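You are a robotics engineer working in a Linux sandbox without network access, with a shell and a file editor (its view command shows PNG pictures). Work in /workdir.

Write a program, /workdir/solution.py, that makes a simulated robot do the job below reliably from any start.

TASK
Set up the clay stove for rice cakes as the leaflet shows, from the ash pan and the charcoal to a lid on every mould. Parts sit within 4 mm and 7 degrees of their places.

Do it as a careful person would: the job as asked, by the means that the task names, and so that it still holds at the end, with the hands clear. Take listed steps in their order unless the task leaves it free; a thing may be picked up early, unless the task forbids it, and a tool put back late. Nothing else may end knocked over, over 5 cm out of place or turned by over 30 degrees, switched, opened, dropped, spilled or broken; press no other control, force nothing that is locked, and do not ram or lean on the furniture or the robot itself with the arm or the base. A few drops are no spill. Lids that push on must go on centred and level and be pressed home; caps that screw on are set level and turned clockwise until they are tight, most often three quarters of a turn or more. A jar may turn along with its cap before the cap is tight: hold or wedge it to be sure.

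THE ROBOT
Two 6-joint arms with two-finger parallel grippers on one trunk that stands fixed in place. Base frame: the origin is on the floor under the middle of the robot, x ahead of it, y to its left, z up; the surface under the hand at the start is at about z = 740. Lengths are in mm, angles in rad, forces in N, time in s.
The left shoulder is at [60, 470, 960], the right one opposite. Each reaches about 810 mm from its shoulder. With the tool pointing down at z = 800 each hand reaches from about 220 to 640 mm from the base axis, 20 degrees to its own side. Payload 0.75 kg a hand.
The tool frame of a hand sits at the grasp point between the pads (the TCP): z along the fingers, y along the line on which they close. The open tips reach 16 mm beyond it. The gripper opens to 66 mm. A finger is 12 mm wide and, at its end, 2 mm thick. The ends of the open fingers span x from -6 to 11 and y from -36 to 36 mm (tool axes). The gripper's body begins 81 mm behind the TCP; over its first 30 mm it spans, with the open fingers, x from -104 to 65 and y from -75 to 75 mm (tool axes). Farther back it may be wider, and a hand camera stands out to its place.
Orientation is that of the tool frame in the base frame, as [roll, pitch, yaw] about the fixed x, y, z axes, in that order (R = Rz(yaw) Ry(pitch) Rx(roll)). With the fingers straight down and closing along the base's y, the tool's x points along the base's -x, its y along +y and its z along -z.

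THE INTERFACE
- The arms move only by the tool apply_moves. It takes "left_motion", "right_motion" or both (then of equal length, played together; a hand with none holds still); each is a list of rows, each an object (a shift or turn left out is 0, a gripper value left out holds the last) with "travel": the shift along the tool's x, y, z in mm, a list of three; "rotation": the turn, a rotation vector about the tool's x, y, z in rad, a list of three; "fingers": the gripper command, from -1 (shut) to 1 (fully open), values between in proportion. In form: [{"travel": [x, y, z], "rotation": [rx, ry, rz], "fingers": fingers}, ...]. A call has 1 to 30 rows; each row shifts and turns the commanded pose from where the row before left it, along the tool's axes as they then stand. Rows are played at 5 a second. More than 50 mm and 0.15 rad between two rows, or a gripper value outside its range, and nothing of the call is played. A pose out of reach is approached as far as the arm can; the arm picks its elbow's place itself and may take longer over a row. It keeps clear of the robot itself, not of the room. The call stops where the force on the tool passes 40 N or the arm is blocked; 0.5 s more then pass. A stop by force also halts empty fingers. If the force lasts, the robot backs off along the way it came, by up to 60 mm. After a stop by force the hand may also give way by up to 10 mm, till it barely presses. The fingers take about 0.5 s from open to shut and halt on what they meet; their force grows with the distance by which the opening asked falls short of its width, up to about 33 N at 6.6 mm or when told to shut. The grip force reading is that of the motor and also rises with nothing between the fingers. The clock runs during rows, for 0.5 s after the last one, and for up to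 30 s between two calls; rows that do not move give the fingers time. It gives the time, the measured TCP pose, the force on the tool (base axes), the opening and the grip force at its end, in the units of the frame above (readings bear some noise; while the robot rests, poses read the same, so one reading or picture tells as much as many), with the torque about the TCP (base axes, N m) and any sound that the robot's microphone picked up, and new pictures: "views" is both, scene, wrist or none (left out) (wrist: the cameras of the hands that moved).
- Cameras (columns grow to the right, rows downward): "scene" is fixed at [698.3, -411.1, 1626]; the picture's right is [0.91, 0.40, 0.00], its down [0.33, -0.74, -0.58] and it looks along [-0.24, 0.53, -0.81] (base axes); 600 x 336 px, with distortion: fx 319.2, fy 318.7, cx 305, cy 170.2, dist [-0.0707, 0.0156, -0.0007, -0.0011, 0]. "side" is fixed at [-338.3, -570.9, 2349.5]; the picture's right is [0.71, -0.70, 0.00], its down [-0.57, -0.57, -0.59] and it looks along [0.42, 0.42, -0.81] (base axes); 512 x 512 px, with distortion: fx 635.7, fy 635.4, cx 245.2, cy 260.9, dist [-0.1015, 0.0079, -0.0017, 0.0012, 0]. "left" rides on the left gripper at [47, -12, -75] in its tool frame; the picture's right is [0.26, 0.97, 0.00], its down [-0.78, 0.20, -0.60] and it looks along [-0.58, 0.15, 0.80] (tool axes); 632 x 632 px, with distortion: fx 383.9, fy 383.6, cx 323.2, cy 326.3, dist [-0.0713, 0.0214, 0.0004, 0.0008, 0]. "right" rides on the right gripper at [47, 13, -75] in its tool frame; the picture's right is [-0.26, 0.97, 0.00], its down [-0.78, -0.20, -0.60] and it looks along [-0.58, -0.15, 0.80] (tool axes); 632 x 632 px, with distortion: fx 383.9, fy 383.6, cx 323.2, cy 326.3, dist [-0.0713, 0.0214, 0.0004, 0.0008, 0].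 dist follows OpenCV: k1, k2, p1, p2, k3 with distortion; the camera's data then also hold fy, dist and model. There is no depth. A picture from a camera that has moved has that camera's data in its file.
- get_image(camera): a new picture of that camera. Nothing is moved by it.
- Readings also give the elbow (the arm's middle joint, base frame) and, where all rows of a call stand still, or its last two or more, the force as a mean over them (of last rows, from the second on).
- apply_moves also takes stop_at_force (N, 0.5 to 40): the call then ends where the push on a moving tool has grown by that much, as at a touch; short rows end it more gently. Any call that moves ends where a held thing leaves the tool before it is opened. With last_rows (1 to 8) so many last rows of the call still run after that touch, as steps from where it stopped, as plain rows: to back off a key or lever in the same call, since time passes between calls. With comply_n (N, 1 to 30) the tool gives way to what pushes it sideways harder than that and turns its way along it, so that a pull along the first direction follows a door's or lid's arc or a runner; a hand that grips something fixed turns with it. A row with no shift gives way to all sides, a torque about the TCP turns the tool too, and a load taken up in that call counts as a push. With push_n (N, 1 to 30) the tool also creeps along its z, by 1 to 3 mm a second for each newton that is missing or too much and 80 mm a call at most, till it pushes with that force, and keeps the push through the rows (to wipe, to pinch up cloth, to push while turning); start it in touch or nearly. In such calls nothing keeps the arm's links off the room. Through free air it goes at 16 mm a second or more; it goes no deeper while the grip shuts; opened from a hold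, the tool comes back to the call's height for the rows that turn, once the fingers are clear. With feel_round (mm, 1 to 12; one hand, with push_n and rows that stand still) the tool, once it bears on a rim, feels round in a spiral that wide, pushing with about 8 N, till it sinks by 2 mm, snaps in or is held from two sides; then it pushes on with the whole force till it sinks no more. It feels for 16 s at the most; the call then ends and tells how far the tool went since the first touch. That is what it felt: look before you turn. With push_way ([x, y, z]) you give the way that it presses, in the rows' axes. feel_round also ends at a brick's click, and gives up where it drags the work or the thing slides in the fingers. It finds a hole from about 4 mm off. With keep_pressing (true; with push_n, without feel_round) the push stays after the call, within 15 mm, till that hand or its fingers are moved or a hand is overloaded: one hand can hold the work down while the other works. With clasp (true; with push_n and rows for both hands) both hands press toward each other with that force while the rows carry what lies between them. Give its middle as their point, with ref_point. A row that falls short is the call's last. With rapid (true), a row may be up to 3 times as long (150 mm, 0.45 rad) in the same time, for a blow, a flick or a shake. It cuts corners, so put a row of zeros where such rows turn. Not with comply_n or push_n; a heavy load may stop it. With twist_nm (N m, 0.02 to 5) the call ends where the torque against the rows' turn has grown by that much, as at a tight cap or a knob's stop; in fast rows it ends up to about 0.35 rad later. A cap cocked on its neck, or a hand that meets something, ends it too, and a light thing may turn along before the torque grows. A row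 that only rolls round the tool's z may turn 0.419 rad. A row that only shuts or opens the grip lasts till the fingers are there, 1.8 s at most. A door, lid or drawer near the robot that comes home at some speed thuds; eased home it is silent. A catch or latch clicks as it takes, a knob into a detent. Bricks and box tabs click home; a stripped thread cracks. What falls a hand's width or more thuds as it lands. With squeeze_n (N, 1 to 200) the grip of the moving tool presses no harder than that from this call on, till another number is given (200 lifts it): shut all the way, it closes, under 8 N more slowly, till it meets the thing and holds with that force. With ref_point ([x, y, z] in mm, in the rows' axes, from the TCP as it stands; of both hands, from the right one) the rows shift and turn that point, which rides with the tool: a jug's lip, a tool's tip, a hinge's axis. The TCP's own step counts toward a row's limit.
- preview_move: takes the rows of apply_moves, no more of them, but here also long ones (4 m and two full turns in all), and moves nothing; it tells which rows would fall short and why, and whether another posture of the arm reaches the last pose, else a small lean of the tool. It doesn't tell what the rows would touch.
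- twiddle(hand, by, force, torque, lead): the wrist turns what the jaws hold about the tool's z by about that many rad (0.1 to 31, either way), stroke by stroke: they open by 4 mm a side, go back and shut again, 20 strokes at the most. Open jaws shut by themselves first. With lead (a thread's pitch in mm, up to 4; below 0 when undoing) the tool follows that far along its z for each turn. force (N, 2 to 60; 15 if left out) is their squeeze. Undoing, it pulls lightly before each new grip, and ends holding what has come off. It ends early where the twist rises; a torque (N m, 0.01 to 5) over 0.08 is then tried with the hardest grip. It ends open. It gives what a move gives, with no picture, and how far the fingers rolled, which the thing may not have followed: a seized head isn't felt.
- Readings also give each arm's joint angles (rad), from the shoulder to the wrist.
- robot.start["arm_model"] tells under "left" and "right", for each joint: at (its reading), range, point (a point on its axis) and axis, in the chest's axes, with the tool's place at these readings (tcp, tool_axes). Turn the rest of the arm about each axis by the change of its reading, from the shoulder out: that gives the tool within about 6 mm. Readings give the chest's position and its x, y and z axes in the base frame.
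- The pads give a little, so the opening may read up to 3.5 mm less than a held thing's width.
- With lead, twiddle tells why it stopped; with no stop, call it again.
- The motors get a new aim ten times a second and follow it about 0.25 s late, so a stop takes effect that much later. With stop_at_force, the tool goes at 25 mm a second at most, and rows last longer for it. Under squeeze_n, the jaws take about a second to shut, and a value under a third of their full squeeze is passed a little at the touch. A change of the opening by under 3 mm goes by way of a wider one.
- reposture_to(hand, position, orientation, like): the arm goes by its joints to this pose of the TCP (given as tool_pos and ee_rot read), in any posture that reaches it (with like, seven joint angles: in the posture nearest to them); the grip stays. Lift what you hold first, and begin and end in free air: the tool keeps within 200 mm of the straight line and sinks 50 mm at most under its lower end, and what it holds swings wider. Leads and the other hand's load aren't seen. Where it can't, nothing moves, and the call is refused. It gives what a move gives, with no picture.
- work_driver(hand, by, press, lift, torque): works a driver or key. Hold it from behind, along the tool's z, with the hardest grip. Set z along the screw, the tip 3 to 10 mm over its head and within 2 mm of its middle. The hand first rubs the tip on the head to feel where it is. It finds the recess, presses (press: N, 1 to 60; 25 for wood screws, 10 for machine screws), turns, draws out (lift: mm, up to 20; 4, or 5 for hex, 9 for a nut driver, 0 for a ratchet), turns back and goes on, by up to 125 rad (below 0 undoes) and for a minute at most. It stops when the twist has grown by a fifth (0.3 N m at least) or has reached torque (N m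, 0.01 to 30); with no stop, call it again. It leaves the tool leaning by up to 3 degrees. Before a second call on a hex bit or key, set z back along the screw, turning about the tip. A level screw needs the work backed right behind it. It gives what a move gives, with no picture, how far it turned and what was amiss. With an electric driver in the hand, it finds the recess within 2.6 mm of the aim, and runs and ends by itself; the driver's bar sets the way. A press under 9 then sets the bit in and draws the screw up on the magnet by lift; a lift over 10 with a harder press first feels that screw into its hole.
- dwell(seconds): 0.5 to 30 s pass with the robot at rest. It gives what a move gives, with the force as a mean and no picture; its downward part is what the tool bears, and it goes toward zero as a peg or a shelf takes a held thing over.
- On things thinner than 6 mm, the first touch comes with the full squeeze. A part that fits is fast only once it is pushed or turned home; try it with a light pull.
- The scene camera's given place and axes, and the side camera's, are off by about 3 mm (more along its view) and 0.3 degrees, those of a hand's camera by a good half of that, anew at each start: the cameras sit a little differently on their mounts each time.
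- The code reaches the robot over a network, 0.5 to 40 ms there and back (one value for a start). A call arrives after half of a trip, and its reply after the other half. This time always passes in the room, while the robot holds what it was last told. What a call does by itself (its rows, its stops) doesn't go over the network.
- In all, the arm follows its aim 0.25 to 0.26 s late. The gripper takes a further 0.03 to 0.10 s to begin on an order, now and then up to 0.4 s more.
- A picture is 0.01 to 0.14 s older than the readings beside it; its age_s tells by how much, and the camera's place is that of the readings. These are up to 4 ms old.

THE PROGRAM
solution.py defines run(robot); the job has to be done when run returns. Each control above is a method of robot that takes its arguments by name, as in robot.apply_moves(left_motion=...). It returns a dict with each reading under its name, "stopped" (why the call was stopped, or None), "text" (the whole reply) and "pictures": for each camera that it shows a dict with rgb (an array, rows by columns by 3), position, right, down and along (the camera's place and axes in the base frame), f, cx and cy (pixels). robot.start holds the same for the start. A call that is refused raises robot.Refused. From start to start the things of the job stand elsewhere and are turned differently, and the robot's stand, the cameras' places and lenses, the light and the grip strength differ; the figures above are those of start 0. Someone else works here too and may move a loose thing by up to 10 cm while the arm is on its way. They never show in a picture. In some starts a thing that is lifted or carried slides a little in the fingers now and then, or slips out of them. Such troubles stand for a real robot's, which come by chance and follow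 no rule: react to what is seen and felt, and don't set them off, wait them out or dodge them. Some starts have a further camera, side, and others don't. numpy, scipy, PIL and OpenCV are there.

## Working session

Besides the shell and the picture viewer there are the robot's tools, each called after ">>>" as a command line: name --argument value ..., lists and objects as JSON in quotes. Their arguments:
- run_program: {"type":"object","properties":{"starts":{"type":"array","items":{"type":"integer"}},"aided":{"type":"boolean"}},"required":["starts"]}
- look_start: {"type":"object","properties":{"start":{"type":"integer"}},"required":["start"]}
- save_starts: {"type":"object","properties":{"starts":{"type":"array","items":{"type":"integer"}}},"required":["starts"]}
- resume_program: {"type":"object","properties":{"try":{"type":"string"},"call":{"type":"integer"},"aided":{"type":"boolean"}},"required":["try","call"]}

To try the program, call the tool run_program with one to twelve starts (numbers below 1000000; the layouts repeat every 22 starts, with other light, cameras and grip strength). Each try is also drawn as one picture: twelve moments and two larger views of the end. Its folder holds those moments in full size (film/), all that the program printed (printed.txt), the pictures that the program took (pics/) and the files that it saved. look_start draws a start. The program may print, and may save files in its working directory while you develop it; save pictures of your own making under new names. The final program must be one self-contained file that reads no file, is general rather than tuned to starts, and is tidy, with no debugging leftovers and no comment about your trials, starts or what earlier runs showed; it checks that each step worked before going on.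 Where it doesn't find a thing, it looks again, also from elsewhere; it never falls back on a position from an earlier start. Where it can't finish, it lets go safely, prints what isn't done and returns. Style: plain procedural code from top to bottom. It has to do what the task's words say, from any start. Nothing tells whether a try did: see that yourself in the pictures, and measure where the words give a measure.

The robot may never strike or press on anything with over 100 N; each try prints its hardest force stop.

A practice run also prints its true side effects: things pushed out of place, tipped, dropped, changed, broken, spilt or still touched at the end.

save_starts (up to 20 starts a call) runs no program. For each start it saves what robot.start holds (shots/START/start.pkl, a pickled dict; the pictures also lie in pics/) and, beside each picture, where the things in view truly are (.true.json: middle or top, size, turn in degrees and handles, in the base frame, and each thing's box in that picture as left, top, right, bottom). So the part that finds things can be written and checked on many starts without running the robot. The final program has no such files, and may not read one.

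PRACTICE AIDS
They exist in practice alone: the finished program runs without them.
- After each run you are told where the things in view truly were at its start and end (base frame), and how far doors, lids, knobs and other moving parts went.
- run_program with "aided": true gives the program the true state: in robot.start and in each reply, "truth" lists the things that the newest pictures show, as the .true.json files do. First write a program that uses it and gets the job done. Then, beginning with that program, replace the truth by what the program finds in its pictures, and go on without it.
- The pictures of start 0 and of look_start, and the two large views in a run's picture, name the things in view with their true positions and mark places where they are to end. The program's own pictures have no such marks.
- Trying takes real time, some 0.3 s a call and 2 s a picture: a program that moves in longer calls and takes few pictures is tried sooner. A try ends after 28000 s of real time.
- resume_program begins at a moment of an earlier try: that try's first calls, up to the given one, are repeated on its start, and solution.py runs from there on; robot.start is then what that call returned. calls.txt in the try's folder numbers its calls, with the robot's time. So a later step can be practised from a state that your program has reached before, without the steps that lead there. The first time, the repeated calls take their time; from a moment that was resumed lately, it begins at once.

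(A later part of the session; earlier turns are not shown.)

```bash
cd /workdir && wc -l src/*.py && cat src/p1_motion.py
```

```text
   44 src/dev.py
   17 src/devlog.py
  332 src/p1_motion.py
  597 src/p2_vision.py
  248 src/p3_plan.py
  518 src/p4_work.py
  233 src/p5_main.py
 1989 total
"""Sets up the clay stove: ash pan, charcoal basket, mould plate, seven moulds, seven lids.

Lengths are in mm and angles in rad. Poses are 4 x 4 matrices in the base frame.
The hand cameras find the parts and, while they do, calibrate the arms.
"""
from itertools import islice
from types import SimpleNamespace as Record

import cv2
import numpy as np
from scipy.spatial.transform import Rotation

DEG = np.pi / 180
TABLE = 740.0
UP = np.array([0.0, 0.0, 1.0])
inv = np.linalg.inv
norm = np.linalg.norm


class Trouble(Exception):
    """A step that could not be done."""


# ---------------------------------------------------------------- poses

def rot_x(a):
    c, s = np.cos(a), np.sin(a)
    return np.array([[1, 0, 0], [0, c, -s], [0, s, c]])


def rot_y(a):
    c, s = np.cos(a), np.sin(a)
    return np.array([[c, 0, s], [0, 1, 0], [-s, 0, c]])


def rot_z(a):
    c, s = np.cos(a), np.sin(a)
    return np.array([[c, -s, 0], [s, c, 0], [0, 0, 1]])


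def frame(place, axes=None):
    pose = np.eye(4)
    pose[:3, 3] = place
    if axes is not None:
        pose[:3, :3] = axes
    return pose


def nudge(step):
    """The pose of a shift and a rotation vector."""
    return frame(step[:3], cv2.Rodrigues(np.array(step[3:], float))[0])


def step_of(pose):
    return np.r_[pose[:3, 3], Rotation.from_matrix(pose[:3, :3]).as_rotvec()]


def adjoint(pose):
    """Turns a small step given in this pose's own axes into one in the axes that hold it."""
    axes = pose[:3, :3]
    return np.block([[axes, np.cross(pose[:3, 3], axes.T).T], [np.zeros((3, 3)), axes]])


def carried(pose, points):
    return np.asarray(points, float) @ pose[:3, :3].T + pose[:3, 3]


def shifted(pose, by):
    return frame(by) @ pose


def spun(pose, point, angle):
    """The pose, turned about the vertical through a point."""
    return frame(point, rot_z(angle)) @ frame(-point) @ pose


def wrap(angle, period=2 * np.pi):
    return (angle + period / 2) % period - period / 2


def way(angle):
    return np.array([np.cos(angle), np.sin(angle), 0.0])


def bearing(vector):
    return np.arctan2(vector[1], vector[0])


def lean_of(pose):
    return np.arccos(np.clip(pose[2, 2], -1, 1))


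def hand_axes(heading, tilt):
    """Fingers down, camera looking toward the heading, finger tips swung that way by the tilt."""
    return rot_z(heading) @ rot_y(-tilt) @ np.diag([-1.0, 1.0, -1.0])


# ---------------------------------------------------------------- arm model

SHOULDERS = {'left': np.array([60.0, 470.0, 960.0]), 'right': np.array([60.0, -470.0, 960.0])}
JOINT_SIGNS = {'left': np.array([-1, 1, 1, -1, 1, -1]), 'right': np.ones(6)}
JOINT_LOW = np.array([-2.9, -1.7, 0.42, -2.4, 0.16, -2.88])
JOINT_HIGH = np.array([2.9, 1.218, 3.0, 2.4, 2.15, 2.88])
UPPER_ARM, CRANK, FOREARM, HAND = np.hypot(60, 300), np.arctan2(60, 300), 300.0, 199.7
TOOL_AXES = np.array([[0.0, 0, 1], [0, 1, 0], [-1, 0, 0]])
WRIST_REACH = 602.0

# Spread of an arm's unknown errors: joint zeros, joint scales, sag per N m, sag per N m of
# the load, shoulder place and lean, link lengths, tool place and lean, and a local rest.
ERROR_SPREAD = np.r_[np.array([1, 1, 1.2, 2.5, 2.5, 2.5]) * DEG, np.full(6, 0.004),
                     np.array([0.1, 0.15, 0.6, 0.6]) * DEG, np.array([0.15, 0.2, 0.8, 0.8]) * DEG,
                     [10, 10, 10, 0.3 * DEG, 0.3 * DEG], [3, 3], [2, 2, 2, 0.3 * DEG, 0.3 * DEG],
                     np.full(3, 0.6), np.full(3, 0.12 * DEG)]
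ERRORS = len(ERROR_SPREAD)


def links(q, longer=(0.0, 0.0)):
    """Joint axes, elbow, wrist and tool pose, from the shoulder."""
    waist = rot_z(q[0])
    upper = waist @ rot_y(q[1] + CRANK)
    elbow = upper[:, 2] * (UPPER_ARM + longer[0])
    fore = waist @ rot_y(q[1] + q[2] - np.pi / 2)
    wrist = elbow + fore[:, 0] * (FOREARM + longer[1])
    hand = fore @ rot_x(q[3]) @ rot_y(q[4])
    axes = np.array([UP, waist[:, 1], waist[:, 1], fore[:, 0], hand[:, 1], hand[:, 0]])
    return axes, elbow, wrist, frame(wrist + hand[:, 0] * HAND, hand @ rot_x(q[5]) @ TOOL_AXES)


def ideal_pose(arm, q):
    return shifted(links(q)[3], arm.shoulder)


def ideal_joints(arm, pose):
    wrist = pose[:3, 3] - pose[:3, 2] * HAND - arm.shoulder
    span = np.clip(norm(wrist), 50, UPPER_ARM + FOREARM - 0.1)
    waist = bearing(wrist)
    rise = np.arccos((UPPER_ARM ** 2 + span ** 2 - FOREARM ** 2) / (2 * UPPER_ARM * span))
    shoulder = np.arctan2(np.hypot(wrist[0], wrist[1]), wrist[2]) - rise - CRANK
    elbow = np.arccos((span ** 2 - UPPER_ARM ** 2 - FOREARM ** 2) / (2 * UPPER_ARM * FOREARM)) + CRANK
    m = (rot_z(waist) @ rot_y(shoulder + elbow - np.pi / 2)).T @ pose[:3, :3] @ TOOL_AXES.T
    return np.array([waist, shoulder, elbow, np.arctan2(m[1, 0], -m[2, 0]),
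                     np.arccos(np.clip(m[0, 0], -1, 1)), np.arctan2(m[0, 1], m[0, 2])])


def torques(arm, q):
    """Joint torques (N m) from the arm's own weight and from its load."""
    axes, elbow, wrist, tool = links(q)
    pivots = np.array([np.zeros(3), np.zeros(3), elbow, wrist, wrist, wrist])

    def of(mass, place, joints):
        lever = (place - pivots) / 1000
        return 9.81 * mass * (axes[:, 1] * lever[:, 0] - axes[:, 0] * lever[:, 1]) * (np.arange(6) < joints)

    own = of(0.8, 0.7 * elbow, 2) + of(0.7, 0.45 * elbow + 0.55 * wrist, 3) + of(0.75, carried(tool, [-8, 0, -110]), 6)
    load = of(arm.held.mass, carried(tool, arm.grasp[:3, 3]), 6) if arm.held else np.zeros(6)
    return own, load


def true_pose(arm, q, errors=None, weight=None):
    """Where the tool truly is at these joint readings, by the calibration so far."""
    e = arm.errors if errors is None else errors
    own, load = weight or torques(arm, q)
    bent = q + e[:6] + e[6:12] * (q - [0, 0.3, 1.7, 0, 1.2, 0])
    bent[1:5] += e[12:16] * (own - [0, 6, 2.7, 0, 0, 0])[1:5] + e[16:20] * load[1:5]
    base = nudge(np.r_[arm.shoulder + e[20:23], e[23:25], 0])
    return base @ links(bent, e[25:27])[3] @ nudge(np.r_[e[27:32], 0] + e[32:])


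def joints_for(arm, pose, rounds=3):
    """Joint readings that put the tool truly at this pose."""
    aim = pose
    for _ in range(rounds):
        q = ideal_joints(arm, aim)
        aim = ideal_pose(arm, q) @ inv(true_pose(arm, q)) @ pose
    return ideal_joints(arm, aim)


def joint_room(q):
    return min((q - JOINT_LOW).min(), (JOINT_HIGH - q).min())


def within_reach(arm, pose):
    """The pose, drawn toward the shoulder as far as the arm's length demands."""
    wrist = pose[:3, 3] - pose[:3, 2] * HAND - arm.shoulder
    beyond = norm(wrist[:2]) - np.sqrt(max((WRIST_REACH - 8) ** 2 - wrist[2] ** 2, 1e4))
    return shifted(pose, -max(beyond, 0) * way(bearing(wrist)))


def tool(arm):
    return true_pose(arm, arm.q)


# ---------------------------------------------------------------- moving

# A joint comes to rest short of its command by: a constant, friction, sag, friction that
# grows with the weight, and sag from the load. These are first guesses; the arm learns its own.
LAG_GUESS = DEG * np.array([[0, 0.2, 0, 0, 0], [0, 0.2, -0.1, 0.16, -0.9], [0, 0.25, 0, 0.08, -0.9],
                            [0, 0.25, 0, 0, -1.5], [0, 0.4, 0, 0, -1.5], [0, 0.3, 0, 0, 0]])
LAG_SPREAD = DEG * np.array([0.4, 0.15, 0.08, 0.04, 0.5])
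STICKING = 0.12 * DEG


def new_arm(name):
    return Record(name=name, shoulder=SHOULDERS[name], errors=np.zeros(ERRORS), held=None, grasp=None,
                  lag=LAG_GUESS.copy(), lag_doubt=np.tile(np.diag(LAG_SPREAD ** 2), (6, 1, 1)),
                  going=np.zeros(6), adrift=True, white=np.full(3, 170.0), mount=None, mount_known=False,
                  looked_from=np.eye(4), view=None, parked=False, failed_at=[], leaflet=np.array([700.0, 400.0]))


def note(job, reply):
    job.reply = reply
    for arm in job.arms:
        arm.q = np.delete(reply[arm.name + '_joint angles'], 2) * JOINT_SIGNS[arm.name]
        arm.opening = reply[arm.name + '_opening']


def read_pose(job, arm):
    turn = Rotation.from_euler('xyz', job.reply[arm.name + '_ee_rot'])
    return frame(job.reply[arm.name + '_tool_pos'], turn.as_matrix())


def lag_terms(arm, q, going):
    own, load = torques(arm, q)
    return np.c_[np.ones(6), going, own, going * np.abs(own), load]


def learn_lag(arm, driven):
    terms = lag_terms(arm, arm.q, arm.going)
    for j in np.flatnonzero(driven):
        doubt = arm.lag_doubt[j] + np.diag([0.06 * DEG, 0.04 * DEG, 0, 0, 0]) ** 2
        gain = doubt @ terms[j] / (terms[j] @ doubt @ terms[j] + (0.1 * DEG) ** 2)
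        arm.lag[j] += gain * np.clip(arm.command[j] - arm.q[j] - terms[j] @ arm.lag[j], -DEG, DEG)
        arm.lag_doubt[j] = doubt - np.outer(gain, terms[j] @ doubt)


def anchor(job, arm):
    """Makes the arm's command known again by sending it to where it is. For free air only."""
    command = np.clip(arm.q, JOINT_LOW, JOINT_HIGH)
    command += (lag_terms(arm, command, np.zeros(6)) * arm.lag).sum(1)
    pose = ideal_pose(arm, command)
    try:
        note(job, job.robot.reposture_to(hand=arm.name, position=pose[:3, 3].tolist(),
                                         orientation=Rotation.from_matrix(pose[:3, :3]).as_euler('xyz').tolist(),
                                         like=np.insert(command * JOINT_SIGNS[arm.name], 2, 0).tolist()))
    except job.robot.Refused:
        return
    arm.command, arm.adrift = command, False


def play(job, arm, commands, opening=None, picture=False):
    """Plays joint commands as rows. Returns False where the arm was stopped or fell short."""
    poses, rows = [ideal_pose(arm, q) for q in [arm.command] + commands], []
    for start, end in zip(poses, poses[1:]):
        whole = step_of(inv(start) @ end)
        count = int(max(norm(whole[:3]) / 47, norm(whole[3:]) / 0.142)) + 1
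        travel, turn = whole[:3] / count, whole[3:] / count
        rows += [{'travel': Rotation.from_rotvec(-i * turn).apply(travel).tolist(), 'rotation': turn.tolist()} for i in range(count)]
    arm.command = commands[-1]
    rows += [{}] * picture
    if opening is not None:
        rows[0]['fingers'] = opening / 33 - 1
    while rows:
        views = 'wrist' if picture and len(rows) <= 30 else 'none'
        note(job, job.robot.apply_moves(**{arm.name + '_motion': rows[:30]}, views=views))
        rows = rows[30:]
        if job.reply['stopped'] or 'out of reach' in job.reply['text']:
            arm.command, arm.adrift = ideal_joints(arm, read_pose(job, arm)), True
            return False
    return True


def follow(job, arm, poses, touching=False, **options):
    """Leads the tool through true poses, commanding each joint beyond its friction."""
    expected, command, commands = arm.q.copy(), arm.command.copy(), []
    driven = np.zeros(6, bool)
    for pose in poses:
        q = joints_for(arm, pose)
        moves = np.abs(q - expected) > STICKING
        arm.going = np.where(moves, np.sign(q - expected), arm.going)
        expected = np.where(moves, q, expected)
        command = np.where(moves, q + (lag_terms(arm, q, arm.going) * arm.lag).sum(1), command)
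        commands.append(command)
        driven |= moves
    arm.parked = False
    done = play(job, arm, commands, **options)
    if done and not touching and not arm.adrift:
        learn_lag(arm, driven)
    return done


def eased(count):
    """Shares of a way that start and end gently."""
    pace = np.minimum(1, 0.45 * np.minimum(np.arange(count) + 1, count - np.arange(count)))
    return np.cumsum(pace) / pace.sum()


def line(start, end, pace=20.0):
    turn = step_of(inv(start) @ end)[3:]
    shift = end[:3, 3] - start[:3, 3]
    count = int(max(norm(shift) / pace, norm(turn) / 0.09) + 0.6) + 1
    return [shifted(start @ nudge(np.r_[0, 0, 0, turn * t]), shift * t) for t in eased(count)]


def swing(arm, start, end, pace=42.0):
    """A way round the shoulder on which height, tilt and wrist roll change evenly."""
    def numbers(pose):
        wrist = pose[:3, 3] - pose[:3, 2] * HAND - arm.shoulder
        own = rot_z(-bearing(wrist)) @ pose[:3, :3]
        lean = np.cross(-UP, own[:, 2])
        lean *= np.arccos(np.clip(-own[2, 2], -1, 1)) / max(norm(lean), 1e-9)
        upright = nudge(np.r_[0, 0, 0, -lean])[:3, :3] @ own
        return np.r_[bearing(wrist), norm(wrist[:2]), pose[2, 3], lean[:2], bearing(-upright[:, 0])]

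    def pose_at(n):
        axes = rot_z(n[0]) @ nudge([0, 0, 0, n[3], n[4], 0])[:3, :3] @ hand_axes(n[5], 0)
        place = arm.shoulder + n[1] * way(n[0]) + axes[:, 2] * HAND
        return frame([place[0], place[1], n[2]], axes)

    a, b = numbers(start), numbers(end)
    gap = b - a
    length = norm([gap[0] * max(a[1], b[1]), gap[1], gap[2]]) + HAND * norm(gap[3:5])
    count = int(max(length / pace, norm([gap[0] + gap[5], gap[3], gap[4]]) / 0.13) + 1.5) + 1
    return [pose_at(a + gap * t) for t in eased(count)]


def miss(arm, pose):
    return tool(arm)[:3, 3] - pose[:3, 3]


def grip(job, arm, opening):
    """Sets the fingers to an opening and gives them time."""
    note(job, job.robot.apply_moves(**{arm.name + '_motion': [{'fingers': opening / 33 - 1}]}))
```

```bash
cd /workdir && cat src/p2_vision.py
```

```text
# ---------------------------------------------------------------- shapes

# Picture layers in which edges are sought: redness, paleness and blackness.
CLAY, LIGHT, BLACK = range(3)
FAR, ALL, NEAR = -1, 0, 1


def arc(layer, radius, height, inside=1, side=ALL, centre=(0, 0), count=48):
    """Edge points on a circle, as rows of place, direction, facing and layer.

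    The layer is higher to the left of the direction. A point shows where it faces the camera.
    """
    out = np.array([way(a) for a in (np.arange(count) + 0.5) * 2 * np.pi / count])
    facing = out * side if side else np.tile(UP, (count, 1))
    return np.c_[radius * out + [*centre, height], inside * np.cross(UP, out), facing, np.full(count, layer)]


def bar(layer, start, end, count, facing=UP):
    places = np.linspace(start, end, count)
    direction = (places[-1] - places[0]) / norm(places[-1] - places[0])
    return np.c_[places, np.tile([*direction, *facing, layer], (count, 1))]


def both_sides(edge, axis):
    flip = np.where(np.arange(3) == axis, -1, 1)
    return np.r_[edge, edge * np.r_[flip, -flip, flip, 1]]


def clear_of_lugs(edge):
    return edge[np.abs(edge[:, 1]) > 21]


def hole_arcs(layer, radius, height, side):
    return np.vstack([arc(layer, radius, height, -1, side, hole[:2], 20) for hole in HOLES])


def outline(*edges):
    """Edges in one table, with their number in a last column."""
    return np.vstack([np.c_[edge, np.full(len(edge), i)] for i, edge in enumerate(edges)])


def block(xs, ys, zs):
    return np.array([(x, y, z) for x in xs for y in ys for z in zs], float)


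def drum(x, y, radius, heights):
    return np.array([radius * way(a) + [x, y, z] for z in heights for a in np.arange(24) * np.pi / 12])


# Each part is described from the middle of its underside. The stove's opening faces -y, its
# notches and the plate's lugs lie on x, and the pan's handle points along -y.
HOLES = [np.zeros(3)] + [67.8 * way((30 + 60 * i) * DEG) for i in range(6)]
NOTCHES = both_sides(both_sides(bar(CLAY, (116, 18, 120.6), (124, 18, 120.6), 5), 0), 1)
JAMBS = both_sides(bar(CLAY, (36.5, -105.4, 33), (36.5, -105.4, 11), 14, (0, -1, 0)), 0)
LINTEL = arc(CLAY, 111, 34.5, 1, NEAR, count=144)[101:115]
PAN_ENDS = [bar(LIGHT, (-28, 74.2, 20.8), (28, 74.2, 20.8), 12), bar(LIGHT, (30, -37.9, 31.5), (-30, -37.9, 31.5), 12),
            both_sides(bar(CLAY, (6.8, -73, 23), (6.8, -48, 23), 7, (-1, 0, 0)), 0),
            both_sides(bar(CLAY, (6.3, -73, 9), (6.3, -48, 9), 7, (1, 0, 0)), 0),
            bar(CLAY, (-4, -77.4, 10.5), (4, -77.4, 10.5), 5, (0, -1, 0))]
BASKET_TOP = [arc(LIGHT, 52.7, 32, -1), arc(LIGHT, 8.6, 56.5, count=16)]
EDGES = {
    'stove': outline(clear_of_lugs(arc(CLAY, 126.7, 119.4, 1, FAR, count=120)),
                     clear_of_lugs(arc(CLAY, 114.6, 120.8, -1, NEAR, count=96)),
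                     clear_of_lugs(arc(CLAY, 114.1, 111.9, -1, FAR, count=96)),
                     arc(CLAY, 122.5, 82.5, -1, NEAR, count=72), arc(CLAY, 124.8, 95.2, 1, NEAR, count=72),
                     arc(CLAY, 108.6, 0, 1, NEAR), NOTCHES, JAMBS, LINTEL),
    'pan': outline(both_sides(bar(LIGHT, (32, 70, 23), (32, -30, 23), 18), 0), *PAN_ENDS),
    'basket': outline(arc(BLACK, 53.6, 0, 1, NEAR), arc(LIGHT, 54.8, 32.2, 1, NEAR), *BASKET_TOP),
    'plate': outline(clear_of_lugs(arc(CLAY, 111.7, 10.6, 1, FAR, count=64)),
                     clear_of_lugs(arc(CLAY, 111.5, 0.4, 1, NEAR, count=64)),
                     hole_arcs(CLAY, 24.2, 10.6, NEAR), hole_arcs(CLAY, 24.4, 0.9, FAR),
                     both_sides(both_sides(bar(CLAY, (125, 14.8, 10.7), (114, 14.8, 10.7), 5, (0, -1, 0)), 0), 1),
                     both_sides(both_sides(bar(CLAY, (125, 14.3, 0.5), (114, 14.3, 0.5), 5, (0, 1, 0)), 0), 1)),
    'mould': outline(arc(CLAY, 24.4, 22.5, -1, NEAR), arc(CLAY, 28.7, 22, 1, FAR), arc(CLAY, 28.3, 13.5, 1, NEAR)),
    'lid': outline(arc(CLAY, 28.9, 8.6, 1, FAR), arc(CLAY, 28.9, 6, 1, NEAR)),
}
EDGES_AT_STOVE = {
    'pan': outline(both_sides(bar(CLAY, (35.1, 74, 23.6), (35.1, 20, 23.6), 14), 0),
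                   bar(CLAY, (-30, 77, 22.3), (30, 77, 22.3), 14),
                   both_sides(bar(CLAY, (41.6, -38, 30), (41.6, -38, 8), 7, (0, -1, 0)), 0), *PAN_ENDS),
    'basket': outline(arc(LIGHT, 54.8, 32.2), *BASKET_TOP),
    'plate': outline(hole_arcs(LIGHT, 24.15, 10.9, NEAR), hole_arcs(LIGHT, 24.35, 11, FAR)),
    'lid': outline(arc(LIGHT, 28.9, 9)),
}

# Upright rings that fill each part: middle x and y, inner and outer radius, bottom and top.
SOLIDS = {
    'stove': [(0, 0, 0, 107, 0, 8), (0, 0, 0, 109.5, 8, 45), (0, 0, 88, 114, 45, 62), (0, 0, 96, 120, 62, 82),
              (0, 0, 101, 123, 82, 110), (0, 0, 115, 125.5, 110, 118)],
    'pan': [(0, 45, 0, 46, 0, 23), (0, -8, 0, 48, 0, 30), (0, -60, 0, 16, 0, 23)],
    'basket': [(0, 0, 0, 55, 0, 32), (0, 0, 0, 9, 32, 56)],
    'plate': [(0, 0, 0, 111.5, 0, 10.5), (113, 0, 0, 17, 0, 10.5), (-113, 0, 0, 17, 0, 10.5)],
    'mould': [(0, 0, 0, 28, 12.5, 22.5), (0, 0, 0, 21, 0, 12.5)],
    'lid': [(0, 0, 0, 29, 6, 9), (0, 0, 0, 21, 0, 13), (0, 0, 0, 9, 13, 34)],
    'all lids': [(0, 0, 0, 96, 118, 140), (0, 0, 0, 76, 140, 161)],
}

# Convex pieces that cover each part.
HULLS = {kind: [drum(x, y, outer, heights) for x, y, _, outer, *heights in SOLIDS[kind]] for kind in SOLIDS}
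HULLS['pan'] = [block((-35, 0, 35), (-10, 20, 50, 77), (0, 22)), block((-42, -20, 20, 42), (-39, -36), (0, 32)),
                block((-35, 35), (-36, -10), (23,)), block((-6, 6), (-78, -60, -39), (8, 23))]
RADIUS = {'stove': 126.5, 'pan': 80.0, 'basket': 55.0, 'plate': 127.0, 'mould': 28.0, 'lid': 29.0}
MASS = {'stove': 0.0, 'pan': 0.15, 'basket': 0.2, 'plate': 0.6, 'mould': 0.03, 'lid': 0.03}
COUNT = {'stove': 1, 'plate': 1, 'basket': 1, 'pan': 1, 'mould': 7, 'lid': 7}

# The middle of the pads' working ends, in the tool's frame.
PAD = np.array([3.0, 0.0, 11.0])


def finger_edges(opening):
    half = opening / 2
    return outline(both_sides(bar(BLACK, (-3.2, half + 0.4, 10.9), (-18.5, half + 4.6, -31.3), 14), 1),
                   both_sides(bar(BLACK, (13.1, half + 11.8, -8.7), (8.5, half + 3.6, 12.5), 12), 1),
                   both_sides(bar(BLACK, (5.0, half, 15.6), (0.8, half, 15.6), 6), 1))


def finger_corners(opening, side):
    corners = np.array([(-2, -0.3, 16), (8.3, -0.3, 16), (8.3, 2.7, 16), (14, 13, -10), (-11, 2.2, -10),
                        (-23, 5.4, -43), (-29, 7, -58), (25, 5, -43), (23, 26, -40), (-40, 45, -55), (-45, 90, -62)])
    return (corners + [0, opening / 2, 0]) * [1, side, 1]


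def solids_of(things):
    rings = [np.r_[carried(place(thing), [x, y, low])[:2], inner, outer, place(thing)[2, 3] + [low, high]]
             for thing in things for x, y, inner, outer, low, high in SOLIDS[thing.kind]]
    return np.array(rings).reshape(-1, 6)


def hidden_by(rings, points, eye):
    """Which points the rings hide from the eye."""
    run = (eye - points)[:, None]
    rise = np.copysign(np.maximum(np.abs(run[..., 2]), 1), run[..., 2])
    low, high = np.sort([(rings[:, i] - points[:, 2:]) / rise for i in (4, 5)], 0)
    low, high = np.maximum(low, np.minimum(1.5 / np.abs(rise), 0.04)), np.minimum(high, 1)
    start, run = points[:, None, :2] - rings[:, :2], run[..., :2]
    closest = np.clip(-(start * run).sum(2) / ((run * run).sum(2) + 1e-9), low, high)
    near, first, last = (norm(start + run * share[..., None], axis=2) for share in (closest, low, high))
    return ((high > low) & (near < rings[:, 3] + 0.7) & (np.maximum(first, last) > rings[:, 2])).any(1)


# ---------------------------------------------------------------- pictures

def project(view, points):
    lens = view.lens
    depth = np.maximum(points[..., 2], 1)
    x, y = points[..., 0] / depth, points[..., 1] / depth
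    k1, k2, p1, p2 = lens['dist'][:4]
    r2 = np.minimum(x * x + y * y, 3)
    gain = 1 + k1 * r2 + k2 * r2 * r2
    return np.stack([lens['f'] * (x * gain + 2 * p1 * x * y + p2 * (r2 + 2 * x * x)) + lens['cx'],
                     lens['fy'] * (y * gain + p1 * (r2 + 2 * y * y) + 2 * p2 * x * y) + lens['cy']], -1)


def sample(image, pixels):
    pixels = pixels.astype(np.float32)
    return cv2.remap(image, pixels[..., 0], pixels[..., 1], cv2.INTER_LINEAR)


def shadow(view, points):
    """The pixels that a convex thing covers, given its points in the camera's frame."""
    hull = cv2.convexHull(np.clip(project(view, points), -3000, 3000).astype(np.int32))
    return cv2.fillConvexPoly(np.zeros_like(view.free), hull, 1)


def blank_out(view, pixels):
    view.free &= 1 - cv2.dilate(pixels, cv2.getStructuringElement(cv2.MORPH_ELLIPSE, (9, 9)))


def take_view(job, arm):
    """The hand camera's last picture, white balanced and split into layers."""
    picture = job.reply['pictures'][arm.name]
    rgb = cv2.GaussianBlur(picture['rgb'].astype(np.float32), (0, 0), 0.7)
    pixels = rgb[:len(rgb) * 2 // 3:4, ::4].reshape(-1, 3)
    plain = pixels[(pixels.min(1) > 80) & (pixels.max(1) < 1.6 * pixels.min(1))]
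    if len(plain) > 0.1 * len(pixels):
        arm.white = np.median(plain, 0)
    rgb *= 170 / arm.white
    red = rgb[..., 0]
    view = Record(arm=arm, lens=picture, rgb=rgb, layers=np.dstack([red - rgb[..., 2], rgb[..., 1:].mean(2), -np.minimum(red, 110)]))
    view.slopes = [cv2.GaussianBlur(cv2.Sobel(view.layers, -1, 1 - i, i, scale=1 / 8), (0, 0), 1.2) for i in (0, 1)]
    view.free = np.pad(np.ones((red.shape[0] - 10, red.shape[1] - 10), np.uint8), 5)
    if arm.mount is None:
        axes = Rotation.from_matrix(np.array([picture['right'], picture['down'], picture['along']]).T)
        arm.mount = inv(read_pose(job, arm)) @ frame(picture['position'], axes.as_matrix())
    if not arm.mount_known and arm.opening > 60:
        found = fit(view, finger_edges(arm.opening), inv(arm.mount), np.diag([1.5] * 3 + [0.2 * DEG] * 3) ** 2, 3.5)
        if found.support > 0.8:
            arm.mount, arm.mount_known = inv(found.pose), True
    for side in (-1, 1):
        blank_out(view, shadow(view, carried(inv(arm.mount), finger_corners(arm.opening, side))))
    return view


def colours_at(view, points):
    """How much of each colour the picture has at a grid of points in the camera's frame."""
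    pixels = project(view, points)
    red, green, blue = np.moveaxis(sample(view.rgb, pixels), 2, 0)
    clay = np.clip(((red - blue) / (red + 15) - 0.25) / 0.2, 0, 1)
    return {'clay': clay, 'bright': clay * np.clip((red - blue - 65) / 40, 0, 1),
            'tan': clay * np.clip((green - 42) / 20, 0, 1), 'black': np.clip((65 - red) / 20, 0, 1) * (1 - clay),
            'steel': np.clip((blue - red) / (red + 15) / 0.05, 0, 1),
            'free': (sample(view.free, pixels) * (points[..., 2] > 20)).astype(np.float32)}


def camera(arm):
    return tool(arm) @ arm.mount


def in_sight(view, edges, pose):
    """Which edge points face the camera and fall on the free part of the picture."""
    toward = inv(pose)[:3, 3] - edges[:, :3]
    points = carried(pose, edges[:, :3])
    facing = (toward * edges[:, 6:9]).sum(1) > 0
    return facing & (points[:, 2] > 20) & (sample(view.free, project(view, points)[None])[0] > 0)


def edge_marks(view, edges, pose):
    """Pixels of the edge points, their uphill normals, and how a step of the part moves them."""
    points = carried(pose, edges[:, :3])
    pixels = project(view, points)
    moves = np.stack([(project(view, points + 0.1 * axis) - pixels) / 0.1 for axis in pose[:3, :3].T], 1)
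    along = (moves * edges[:, 3:6, None]).sum(1)
    normals = along[:, ::-1] * [1, -1] / (norm(along, axis=1)[:, None] + 1e-9)
    pull = (moves * normals[:, None]).sum(2)
    return pixels, normals, np.c_[pull, np.cross(edges[:, :3], pull)]


def pick_layer(values, edges):
    return values[np.arange(len(edges)), ..., edges[:, 9].astype(int)]


def seek_edges(view, edges, pixels, normals, reach):
    """Distance along each normal to the best edge, and how steep that edge is."""
    steps = np.arange(-np.ceil(reach) - 2, np.ceil(reach) + 3)
    profile = pick_layer(sample(view.layers, pixels[:, None] + steps[:, None] * normals[:, None]), edges)
    slope = (profile[:, 2:] - profile[:, :-2]) / 2
    before, here, after = slope[:, :-2], slope[:, 1:-1], slope[:, 2:]
    peaks = np.where((here >= before) & (here > after), here, 0)
    best = np.arange(len(edges)), (np.sqrt(np.maximum(peaks, 0)) * np.exp(-(steps[2:-2] / reach) ** 2)).argmax(1)
    fine = (before - after)[best] / np.minimum(2 * (before - 2 * here + after)[best], -1e-6)
    return steps[2:-2][best[1]] + np.clip(fine, -1, 1), peaks[best]


def best_shift(view, edges, pixels, normals, reach):
    """The shift in the picture that lays the edge points on the most edges."""
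    steps = np.linspace(-reach, reach, 2 * int(min(reach / 1.5, 14)) + 1)
    shifts = np.stack(np.meshgrid(steps, steps), -1).reshape(-1, 2)
    moved = pixels[:, None] + shifts
    slope = sum(pick_layer(sample(view.slopes[i], moved), edges) * normals[:, i:i + 1] for i in (0, 1))
    return shifts[(np.tanh(slope / 8).mean(0) - 0.08 * (norm(shifts, axis=1) / reach) ** 2).argmax()]


def fit(view, edges, guess, doubt, slack):
    """Fits edges to the picture, from a pose in the camera's frame that may be some mm off.

    Gives the pose, the step that leads there from the guess, the doubt that is left, and the
    share of the edge points that lie on an edge of the picture.
    """
    groups = np.eye(int(edges[:, 10].max()) + 1)[edges[:, 10].astype(int)]
    pixels, normals, pulls = edge_marks(view, edges, guess)
    scale = view.lens['f'] / np.median(carried(guess, edges[:, :3])[:, 2])
    reach = np.clip(slack * scale, 3, 45)
    offsets = normals @ best_shift(view, edges, pixels, normals, reach)
    prior = np.zeros((6 + groups.shape[1],) * 2)
    prior[:6, :6] = inv(doubt)
    prior[6:, 6:] = np.eye(groups.shape[1]) / (0.3 ** 2 + (0.2 * scale) ** 2)
    step = np.linalg.solve(pulls.T @ pulls / 4 + prior[:6, :6], pulls.T @ offsets / 4)
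    close = max(1.2, 0.45 * scale)
    for share in (0.6, 0.4, 0.25, 0.15, 0, 0):
        width = max(reach * share, 2.2 * close)
        pixels, normals, pulls = edge_marks(view, edges, guess @ nudge(step))
        offsets, steepness = seek_edges(view, edges, pixels, normals, width)
        terms, wanted, rest = np.c_[pulls, groups], offsets + pulls @ step, offsets
        for _ in range(3):
            weights = np.clip((steepness - 1.5) / 4, 0, 1) / (1 + (rest / (0.4 * width)) ** 2) ** 2 / (0.25 * width) ** 2
            knowledge = terms.T * weights @ terms + prior
            solution = np.linalg.solve(knowledge, terms.T * weights @ wanted)
            rest = wanted - terms @ solution
        step = solution[:6]
    on_edge = (steepness > 2.5) & (np.abs(wanted - pulls @ step) < 1.5 * close) & (np.abs(rest) < close)
    return Record(pose=guess @ nudge(step), step=step, doubt=inv(knowledge)[:6, :6], support=on_edge.mean(),
                  surprise=step @ prior[:6, :6] @ step, edges=edges, on_edge=on_edge)


# ---------------------------------------------------------------- the map

# One Kalman filter holds the errors of both arms and six numbers for each part at rest.
# A part that has been put into the stove has its pose relative to the stove.
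ON_TABLE = np.array([1, 1, 0.2, 0.15 * DEG, 0.15 * DEG, 1])
IN_HAND = np.array([1.5, 0.7, 1.5, 1.5 * DEG, 3 * DEG, 1.5 * DEG])
ENOUGH_SUPPORT = {'stove': 0.55, 'pan': 0.6, 'basket': 0.5, 'plate': 0.6, 'mould': 0.62, 'lid': 0.62}


def place(thing):
    return place(thing.base) @ thing.pose if thing.base else thing.pose


def spot(thing):
    return place(thing)[:3, 3]


def parts(job, kind):
    return [thing for thing in job.things if thing.kind == kind]


def slots(job, thing):
    return 2 * ERRORS + 6 * [other is thing for other in job.things].index(True) + np.arange(6)


def arm_slots(job, arm):
    return ERRORS * (arm is job.arms[1]) + np.arange(ERRORS)


def remember(job, kind, pose, spread, base=None, sightings=0):
    thing = Record(kind=kind, mass=MASS[kind], pose=pose, base=base, sightings=sightings, misses=0, seen=None,
                   seated=False, covered=False)
    job.things.append(thing)
    job.doubt = np.pad(job.doubt, (0, 6))
    job.doubt[-6:, -6:] = np.diag(np.square(spread))
    return thing


def forget(job, thing):
    gone = slots(job, thing)
    job.doubt = np.delete(np.delete(job.doubt, gone, 0), gone, 1)
    job.things = [other for other in job.things if other is not thing]


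def loosen(job, thing, shift, turn):
    own = slots(job, thing)[[0, 1, 5]]
    job.doubt[own, own] += np.square([shift, shift, turn])


def let_calibration_age(job, arm):
    """The local part of the calibration fades with the way gone since the last look."""
    gone = step_of(inv(arm.looked_from) @ tool(arm))
    keep = np.exp(-0.05 - norm(gone[:3]) / 200 - norm(gone[3:]))
    local = arm_slots(job, arm)[-6:]
    arm.errors[-6:] *= keep
    job.doubt[local] *= keep
    job.doubt[:, local] *= keep
    job.doubt[local, local] += (1 - keep ** 2) * ERROR_SPREAD[-6:] ** 2
    arm.looked_from = tool(arm)


def error_effects(arm):
    """How each calibration number moves the tool, in its own axes."""
    weight, back = torques(arm, arm.q), inv(tool(arm))
    changes = np.diag(0.01 * ERROR_SPREAD)
    return np.array([step_of(back @ true_pose(arm, arm.q, arm.errors + change, weight)) for change in changes]).T / changes.sum(0)


def edges_at(job, kind, pose):
    """The edges that a part shows at this pose, against the table or against the stove."""
    for stove in parts(job, 'stove') if kind in EDGES_AT_STOVE else ():
        x, y, z = carried(inv(stove.pose), pose[:3, 3])
        if z > 3 and (np.hypot(x, y) < 130 or (kind == 'pan' and abs(x) < 12 and -225 < y < 0)):
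            return EDGES_AT_STOVE[kind]
    return EDGES[kind]


def visible_edges(job, view, thing, pose):
    """The part's edge points that the view should show, and the share that they make up."""
    eye, edges = camera(view.arm), edges_at(job, thing.kind, pose)
    facing = ((carried(inv(pose), eye[:3, 3]) - edges[:, :3]) * edges[:, 6:9]).sum(1) > 0
    edges = edges[in_sight(view, edges, inv(eye) @ pose)]
    if len(edges):
        others = [other for other in job.things if other.sightings and (other is not thing or thing.kind == 'stove')]
        edges = edges[~hidden_by(solids_of(others), carried(pose, edges[:, :3]), eye[:3, 3])]
    return edges, len(edges) / max(facing.sum(), 1)


def mistaken(view, thing, pose):
    """Whether what fits as a lid on the stove has a mould's dark hollow in place of a pale dome."""
    colours = colours_at(view, carried(pose, drum(0, 0, 13, [7]))[None])
    return thing.kind == 'lid' and thing.base and ((colours['tan'] - 0.7) * colours['free']).sum() < 1


def sight(job, view, thing, slack=None):
    """Fits a known part in the view and lets the filter learn from it.

    Gives True if it is there, False if it is not, and None if the view cannot tell.
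    """
    arm, pose = view.arm, place(thing)
    edges, share = visible_edges(job, view, thing, pose)
    guess = inv(camera(arm)) @ pose
    if len(edges) < 16 or norm(guess[:3, 3]) > 520 + 1.5 * RADIUS[thing.kind]:
        return None
    effect = np.zeros((6, len(job.doubt)))
    effect[:, slots(job, thing)] = np.eye(6)
    if thing.base:
        effect[:, slots(job, thing.base)] = adjoint(inv(thing.pose))
    effect[:, arm_slots(job, arm)] = -adjoint(inv(pose) @ tool(arm)) @ view.effects
    doubt = effect @ job.doubt @ effect.T + np.diag([0.25, 0.25, 0.3] + [0.3 / RADIUS[thing.kind]] * 3) ** 2
    slack = slack or 1.5 + 2.5 * np.sqrt(np.linalg.eigvalsh(doubt[:3, :3]).max())
    glimpse = share < 0.25
    if glimpse and (slack > 13 or not thing.sightings):
        return None
    found = fit(view, edges, guess, doubt, slack)
    if found.support < ENOUGH_SUPPORT[thing.kind] + 0.12 * glimpse or found.surprise > 30 or mistaken(view, thing, found.pose):
        return False if share > 0.55 else None
    gain = job.doubt @ effect.T @ inv(doubt)
    change = gain @ found.step
    job.doubt -= gain @ (doubt - found.doubt - np.diag(0.03 * found.step) ** 2) @ gain.T
    job.doubt = (job.doubt + job.doubt.T) / 2
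    for each in job.arms:
        each.errors += change[arm_slots(job, each)]
    for other, step in zip(job.things, change[2 * ERRORS:].reshape(-1, 6)):
        other.pose = other.pose @ nudge(step)
    thing.sightings, thing.misses, thing.seen, thing.found = thing.sightings + 1, 0, view, found
    if thing.seated:
        thing.base.misses = 0
    return True


def sight_known(job, view):
    """Sights every known part, the large and near ones first, and marks those that are gone."""
    eye = camera(view.arm)[:3, 3]
    for thing in sorted(job.things, key=lambda other: norm(spot(other) - eye) / RADIUS[other.kind]):
        if not thing.covered and sight(job, view, thing) is False and not thing.seated:
            kept = job.doubt.copy()
            loosen(job, thing, 8, 5 * DEG)
            if not sight(job, view, thing):
                job.doubt = kept
                thing.misses += 1


# ---------------------------------------------------------------- finding parts

CELL = 3.2

# How high above the table each part sits in the stove.
LEVEL = {'basket': 43.8, 'plate': 111.9, 'mould': 110.1, 'lid': 127.0}


def band(inner, outer):
    return lambda x, y: (np.hypot(x, y) >= inner) & (np.hypot(x, y) < outer)


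def box(half, near, far):
    return lambda x, y: (np.abs(x) < half) & (y > near) & (y < far)


def hole_patches(x, y):
    return np.any([np.hypot(x - hole[0], y - hole[1]) < 17 for hole in HOLES], 0)


# Seen from above at a height, over a range of turns, a part shows these colours in these patches.
LOOKS = {
    'stove': (120, [0], [('bright', 1, band(113, 125)), ('bright', -0.7, band(85, 106)), ('clay', -0.3, band(132, 144))]),
    'plate': (8, range(0, 60, 10), [('clay', 1, band(94, 106)), ('clay', -0.6, hole_patches), ('clay', -0.6, band(118, 128))]),
    'basket': (26, [0], [('black', 1, band(0, 50)), ('black', -1, band(64, 76))]),
    'pan': (17, range(0, 360, 10), [('steel', 0.6, box(30, -34, 72)), ('clay', 0.7, box(5, -73, -46)),
                                    ('clay', -0.7, lambda x, y: box(24, -88, -30)(x, y) & ~box(11, -82, -38)(x, y)),
                                    ('steel', -0.5, lambda x, y: box(58, -40, 98)(x, y) & ~box(46, -40, 86)(x, y))]),
    'mould': (19, [0], [('clay', 1, band(0, 25)), ('tan', -1, band(0, 19)), ('clay', -1, band(34, 41))]),
    'lid': (10, [0], [('tan', 1, band(0, 25)), ('clay', -1, band(34, 41))]),
}


def candidates(view, kind):
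    """Poses on the table at which the view has the colours of that kind of part, the likeliest first."""
    height, turns, patches = LOOKS[kind]
    eye = camera(view.arm)
    grid = np.dstack(np.meshgrid(np.arange(90, 900, CELL), eye[1, 3] + np.arange(-520, 520, CELL), [TABLE + height]))
    colours = colours_at(view, carried(inv(eye), grid))
    size = int((RADIUS[kind] + 24) / CELL)
    xs, ys = np.meshgrid(*[np.arange(-size, size + 1) * CELL] * 2)
    scores = np.zeros((len(turns),) + grid.shape[:2], np.float32)
    for score, turn in zip(scores, np.array(turns) * DEG):
        for colour, weight, inside in patches:
            mask = inside(xs * np.cos(turn) + ys * np.sin(turn), ys * np.cos(turn) - xs * np.sin(turn))
            kernel = (mask / mask.sum()).astype(np.float32)
            shown = cv2.filter2D(colours['free'], -1, kernel, borderType=cv2.BORDER_CONSTANT)
            total = cv2.filter2D(colours[colour] * colours['free'], -1, kernel, borderType=cv2.BORDER_CONSTANT)
            score += np.where(shown > 0.55, weight * total / np.maximum(shown, 0.55), -1)
    best = scores.max(0)
    peaks = np.argwhere((best == cv2.dilate(best, np.ones((size, size)))) & (best > 0.42))
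    peaks = sorted(map(tuple, peaks), key=lambda peak: -best[peak])[:3 * COUNT[kind]]
    return [frame([*grid[peak][:2], TABLE], rot_z(turns[scores[:, peak[0], peak[1]].argmax()] * DEG)) for peak in peaks]


def match(view, edges, pose):
    """How well these edges lie on the picture's, from 0 to 1."""
    shown = edges[in_sight(view, edges, pose)]
    if len(shown) < len(edges) / 4:
        return 0
    offsets, steepness = seek_edges(view, shown, *edge_marks(view, shown, pose)[:2], 2.5)
    return (np.tanh(steepness / 8) * np.exp(-(offsets / 2.5) ** 2)).sum() / max(len(shown), len(edges) / 2)


def turned_to_fit(view, kind, pose):
    """The pose of the stove or the plate, turned so that its notches or lugs fit. None if they do not show."""
    guess, edges = inv(camera(view.arm)) @ pose, EDGES[kind]
    rims = edges[(edges[:, 10] < 2) & in_sight(view, edges, guess)]
    if len(rims) < 25:
        return None
    centred = fit(view, rims, guess, np.diag([15, 15, 15, 0.07, 0.07, 1e-3]) ** 2, 14).pose
    keys = NOTCHES if kind == 'stove' else edges[edges[:, 10] >= 2]
    score, turn = max((match(view, keys, centred @ frame(0, rot_z(a))), a) for a in np.arange(0, 180, 0.75) * DEG)
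    return pose @ frame(0, rot_z(turn)) if score > 0.3 else None


def leaflet_gap(arm, points):
    """How far the points are from the leaflet, which leans back behind the stove and to the left of it."""
    x, y, z = points.T
    return np.maximum(arm.leaflet[0] + 0.3 * (z - TABLE) - x, arm.leaflet[1] - y).min()


def guesses(job, view, kind):
    """Where a lacking part may be: pose, base, spread and slack.

    The leaflet's drawings do not count. A part that was dropped may lie on the stove.
    """
    for pose in candidates(view, kind):
        near = [other for other in job.things
                if norm(spot(other)[:2] - pose[:2, 3]) < 0.7 * max(RADIUS[other.kind], RADIUS[kind])]
        if leaflet_gap(view.arm, pose[None, :3, 3]) > 0 and all(other.misses or (kind == 'stove' and other.base) for other in near):
            pose = turned_to_fit(view, kind, pose) if kind in ('stove', 'plate') else pose
            if pose is not None:
                yield pose, None, ON_TABLE * [150, 150, 1, 1, 1, 0.2], 5 + 0.06 * RADIUS[kind]
    for stove in parts(job, 'stove') if kind == job.kind and kind in LEVEL else ():
        for point in block(*[np.arange(-96, 97, 32)] * 2, [LEVEL[kind]]):
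            to_eye = camera(view.arm)[:3, 3] - carried(stove.pose, point)
            if stove.seen is view and norm(point[:2]) + RADIUS[kind] < 140 and to_eye[2] > 0.6 * norm(to_eye):
                yield frame(point), stove, [20, 20, 6, 0.12, 0.12, 0.1], 18


def discover(job, view, kind):
    """Adds the parts of a kind that the view shows and the map lacks."""
    for pose, base, spread, slack in guesses(job, view, kind):
        known = [other for other in parts(job, kind) if not other.misses]
        if kind not in lacking(job):
            return
        thing = remember(job, kind, pose, spread, base)
        if not sight(job, view, thing, slack) or any(norm(spot(other) - spot(thing)) < RADIUS[kind] for other in known):
            forget(job, thing)
            continue
        old = min((other for other in parts(job, kind) if other.misses), key=lambda other: norm(spot(other) - spot(thing)), default=None)
        if old:
            if kind == 'stove' and thing.pose[:3, 0] @ old.pose[:3, 0] < 0:
                turn_half_round(job, thing)
            for other in job.things:
                other.base = thing if other.base is old else other.base
            forget(job, old)


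def turn_half_round(job, thing):
    own, half = slots(job, thing), frame(0, rot_z(np.pi))
    thing.pose = thing.pose @ half
    job.doubt[own] = adjoint(half) @ job.doubt[own]
    job.doubt[:, own] = job.doubt[:, own] @ adjoint(half).T


def lacking(job):
    """The kinds of which the map has fewer parts than the job."""
    known = [thing.kind for thing in job.things + [arm.held for arm in job.arms] if thing and not thing.misses]
    return [kind for kind in COUNT if known.count(kind) < COUNT[kind]]


def sight_held(job, view):
    """Fits the held part, which may have slid or swung in the fingers, and blanks it out of the view."""
    arm, kind = view.arm, view.arm.held.kind
    edges, fits = edges_at(job, kind, tool(arm) @ arm.grasp), []
    into_part = adjoint(inv(arm.grasp) @ frame(PAD))
    for give, swung in [(1, 0)] + [(2.5, angle * DEG) for angle in (0, 5, -5, 10, -10, 16, -16, 24, -24)]:
        guess = inv(arm.mount) @ frame(PAD, rot_y(swung)) @ frame(-PAD) @ arm.grasp
        shown = edges[in_sight(view, edges, guess)]
        if len(shown) > 12 and not any(found.support > 0.85 for _, found in fits):
            found = fit(view, shown, guess, into_part @ np.diag(IN_HAND * give) ** 2 @ into_part.T, 3.0 * give)
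            if found.support > ENOUGH_SUPPORT[kind] and found.surprise < 30:
                fits.append((found.support - 0.04 * give - 0.3 * abs(swung), found))
    arm.held.seen = view if fits else None
    if fits:
        arm.held.found = max(fits, key=lambda option: option[0])[1]
        arm.grasp = arm.mount @ arm.held.found.pose
    pose = inv(arm.mount) @ arm.grasp
    covered = np.max([shadow(view, carried(pose, hull)) for hull in HULLS[kind]], 0)
    for x, y, _ in HOLES if kind == 'plate' else ():
        covered &= 1 - np.min([shadow(view, carried(pose, drum(x, y, 24, [z]))) for z in (0, 10.5)], 0)
    blank_out(view, covered)


def look(job, arm, seek=False):
    """Works the hand camera's last picture into the map."""
    let_calibration_age(job, arm)
    view = arm.view = take_view(job, arm)
    view.effects = error_effects(arm)
    if arm.held:
        sight_held(job, view)
    sight_known(job, view)
    for kind in lacking(job):
        if seek or any(thing.misses for thing in parts(job, kind)):
            discover(job, view, kind)
    return view
```

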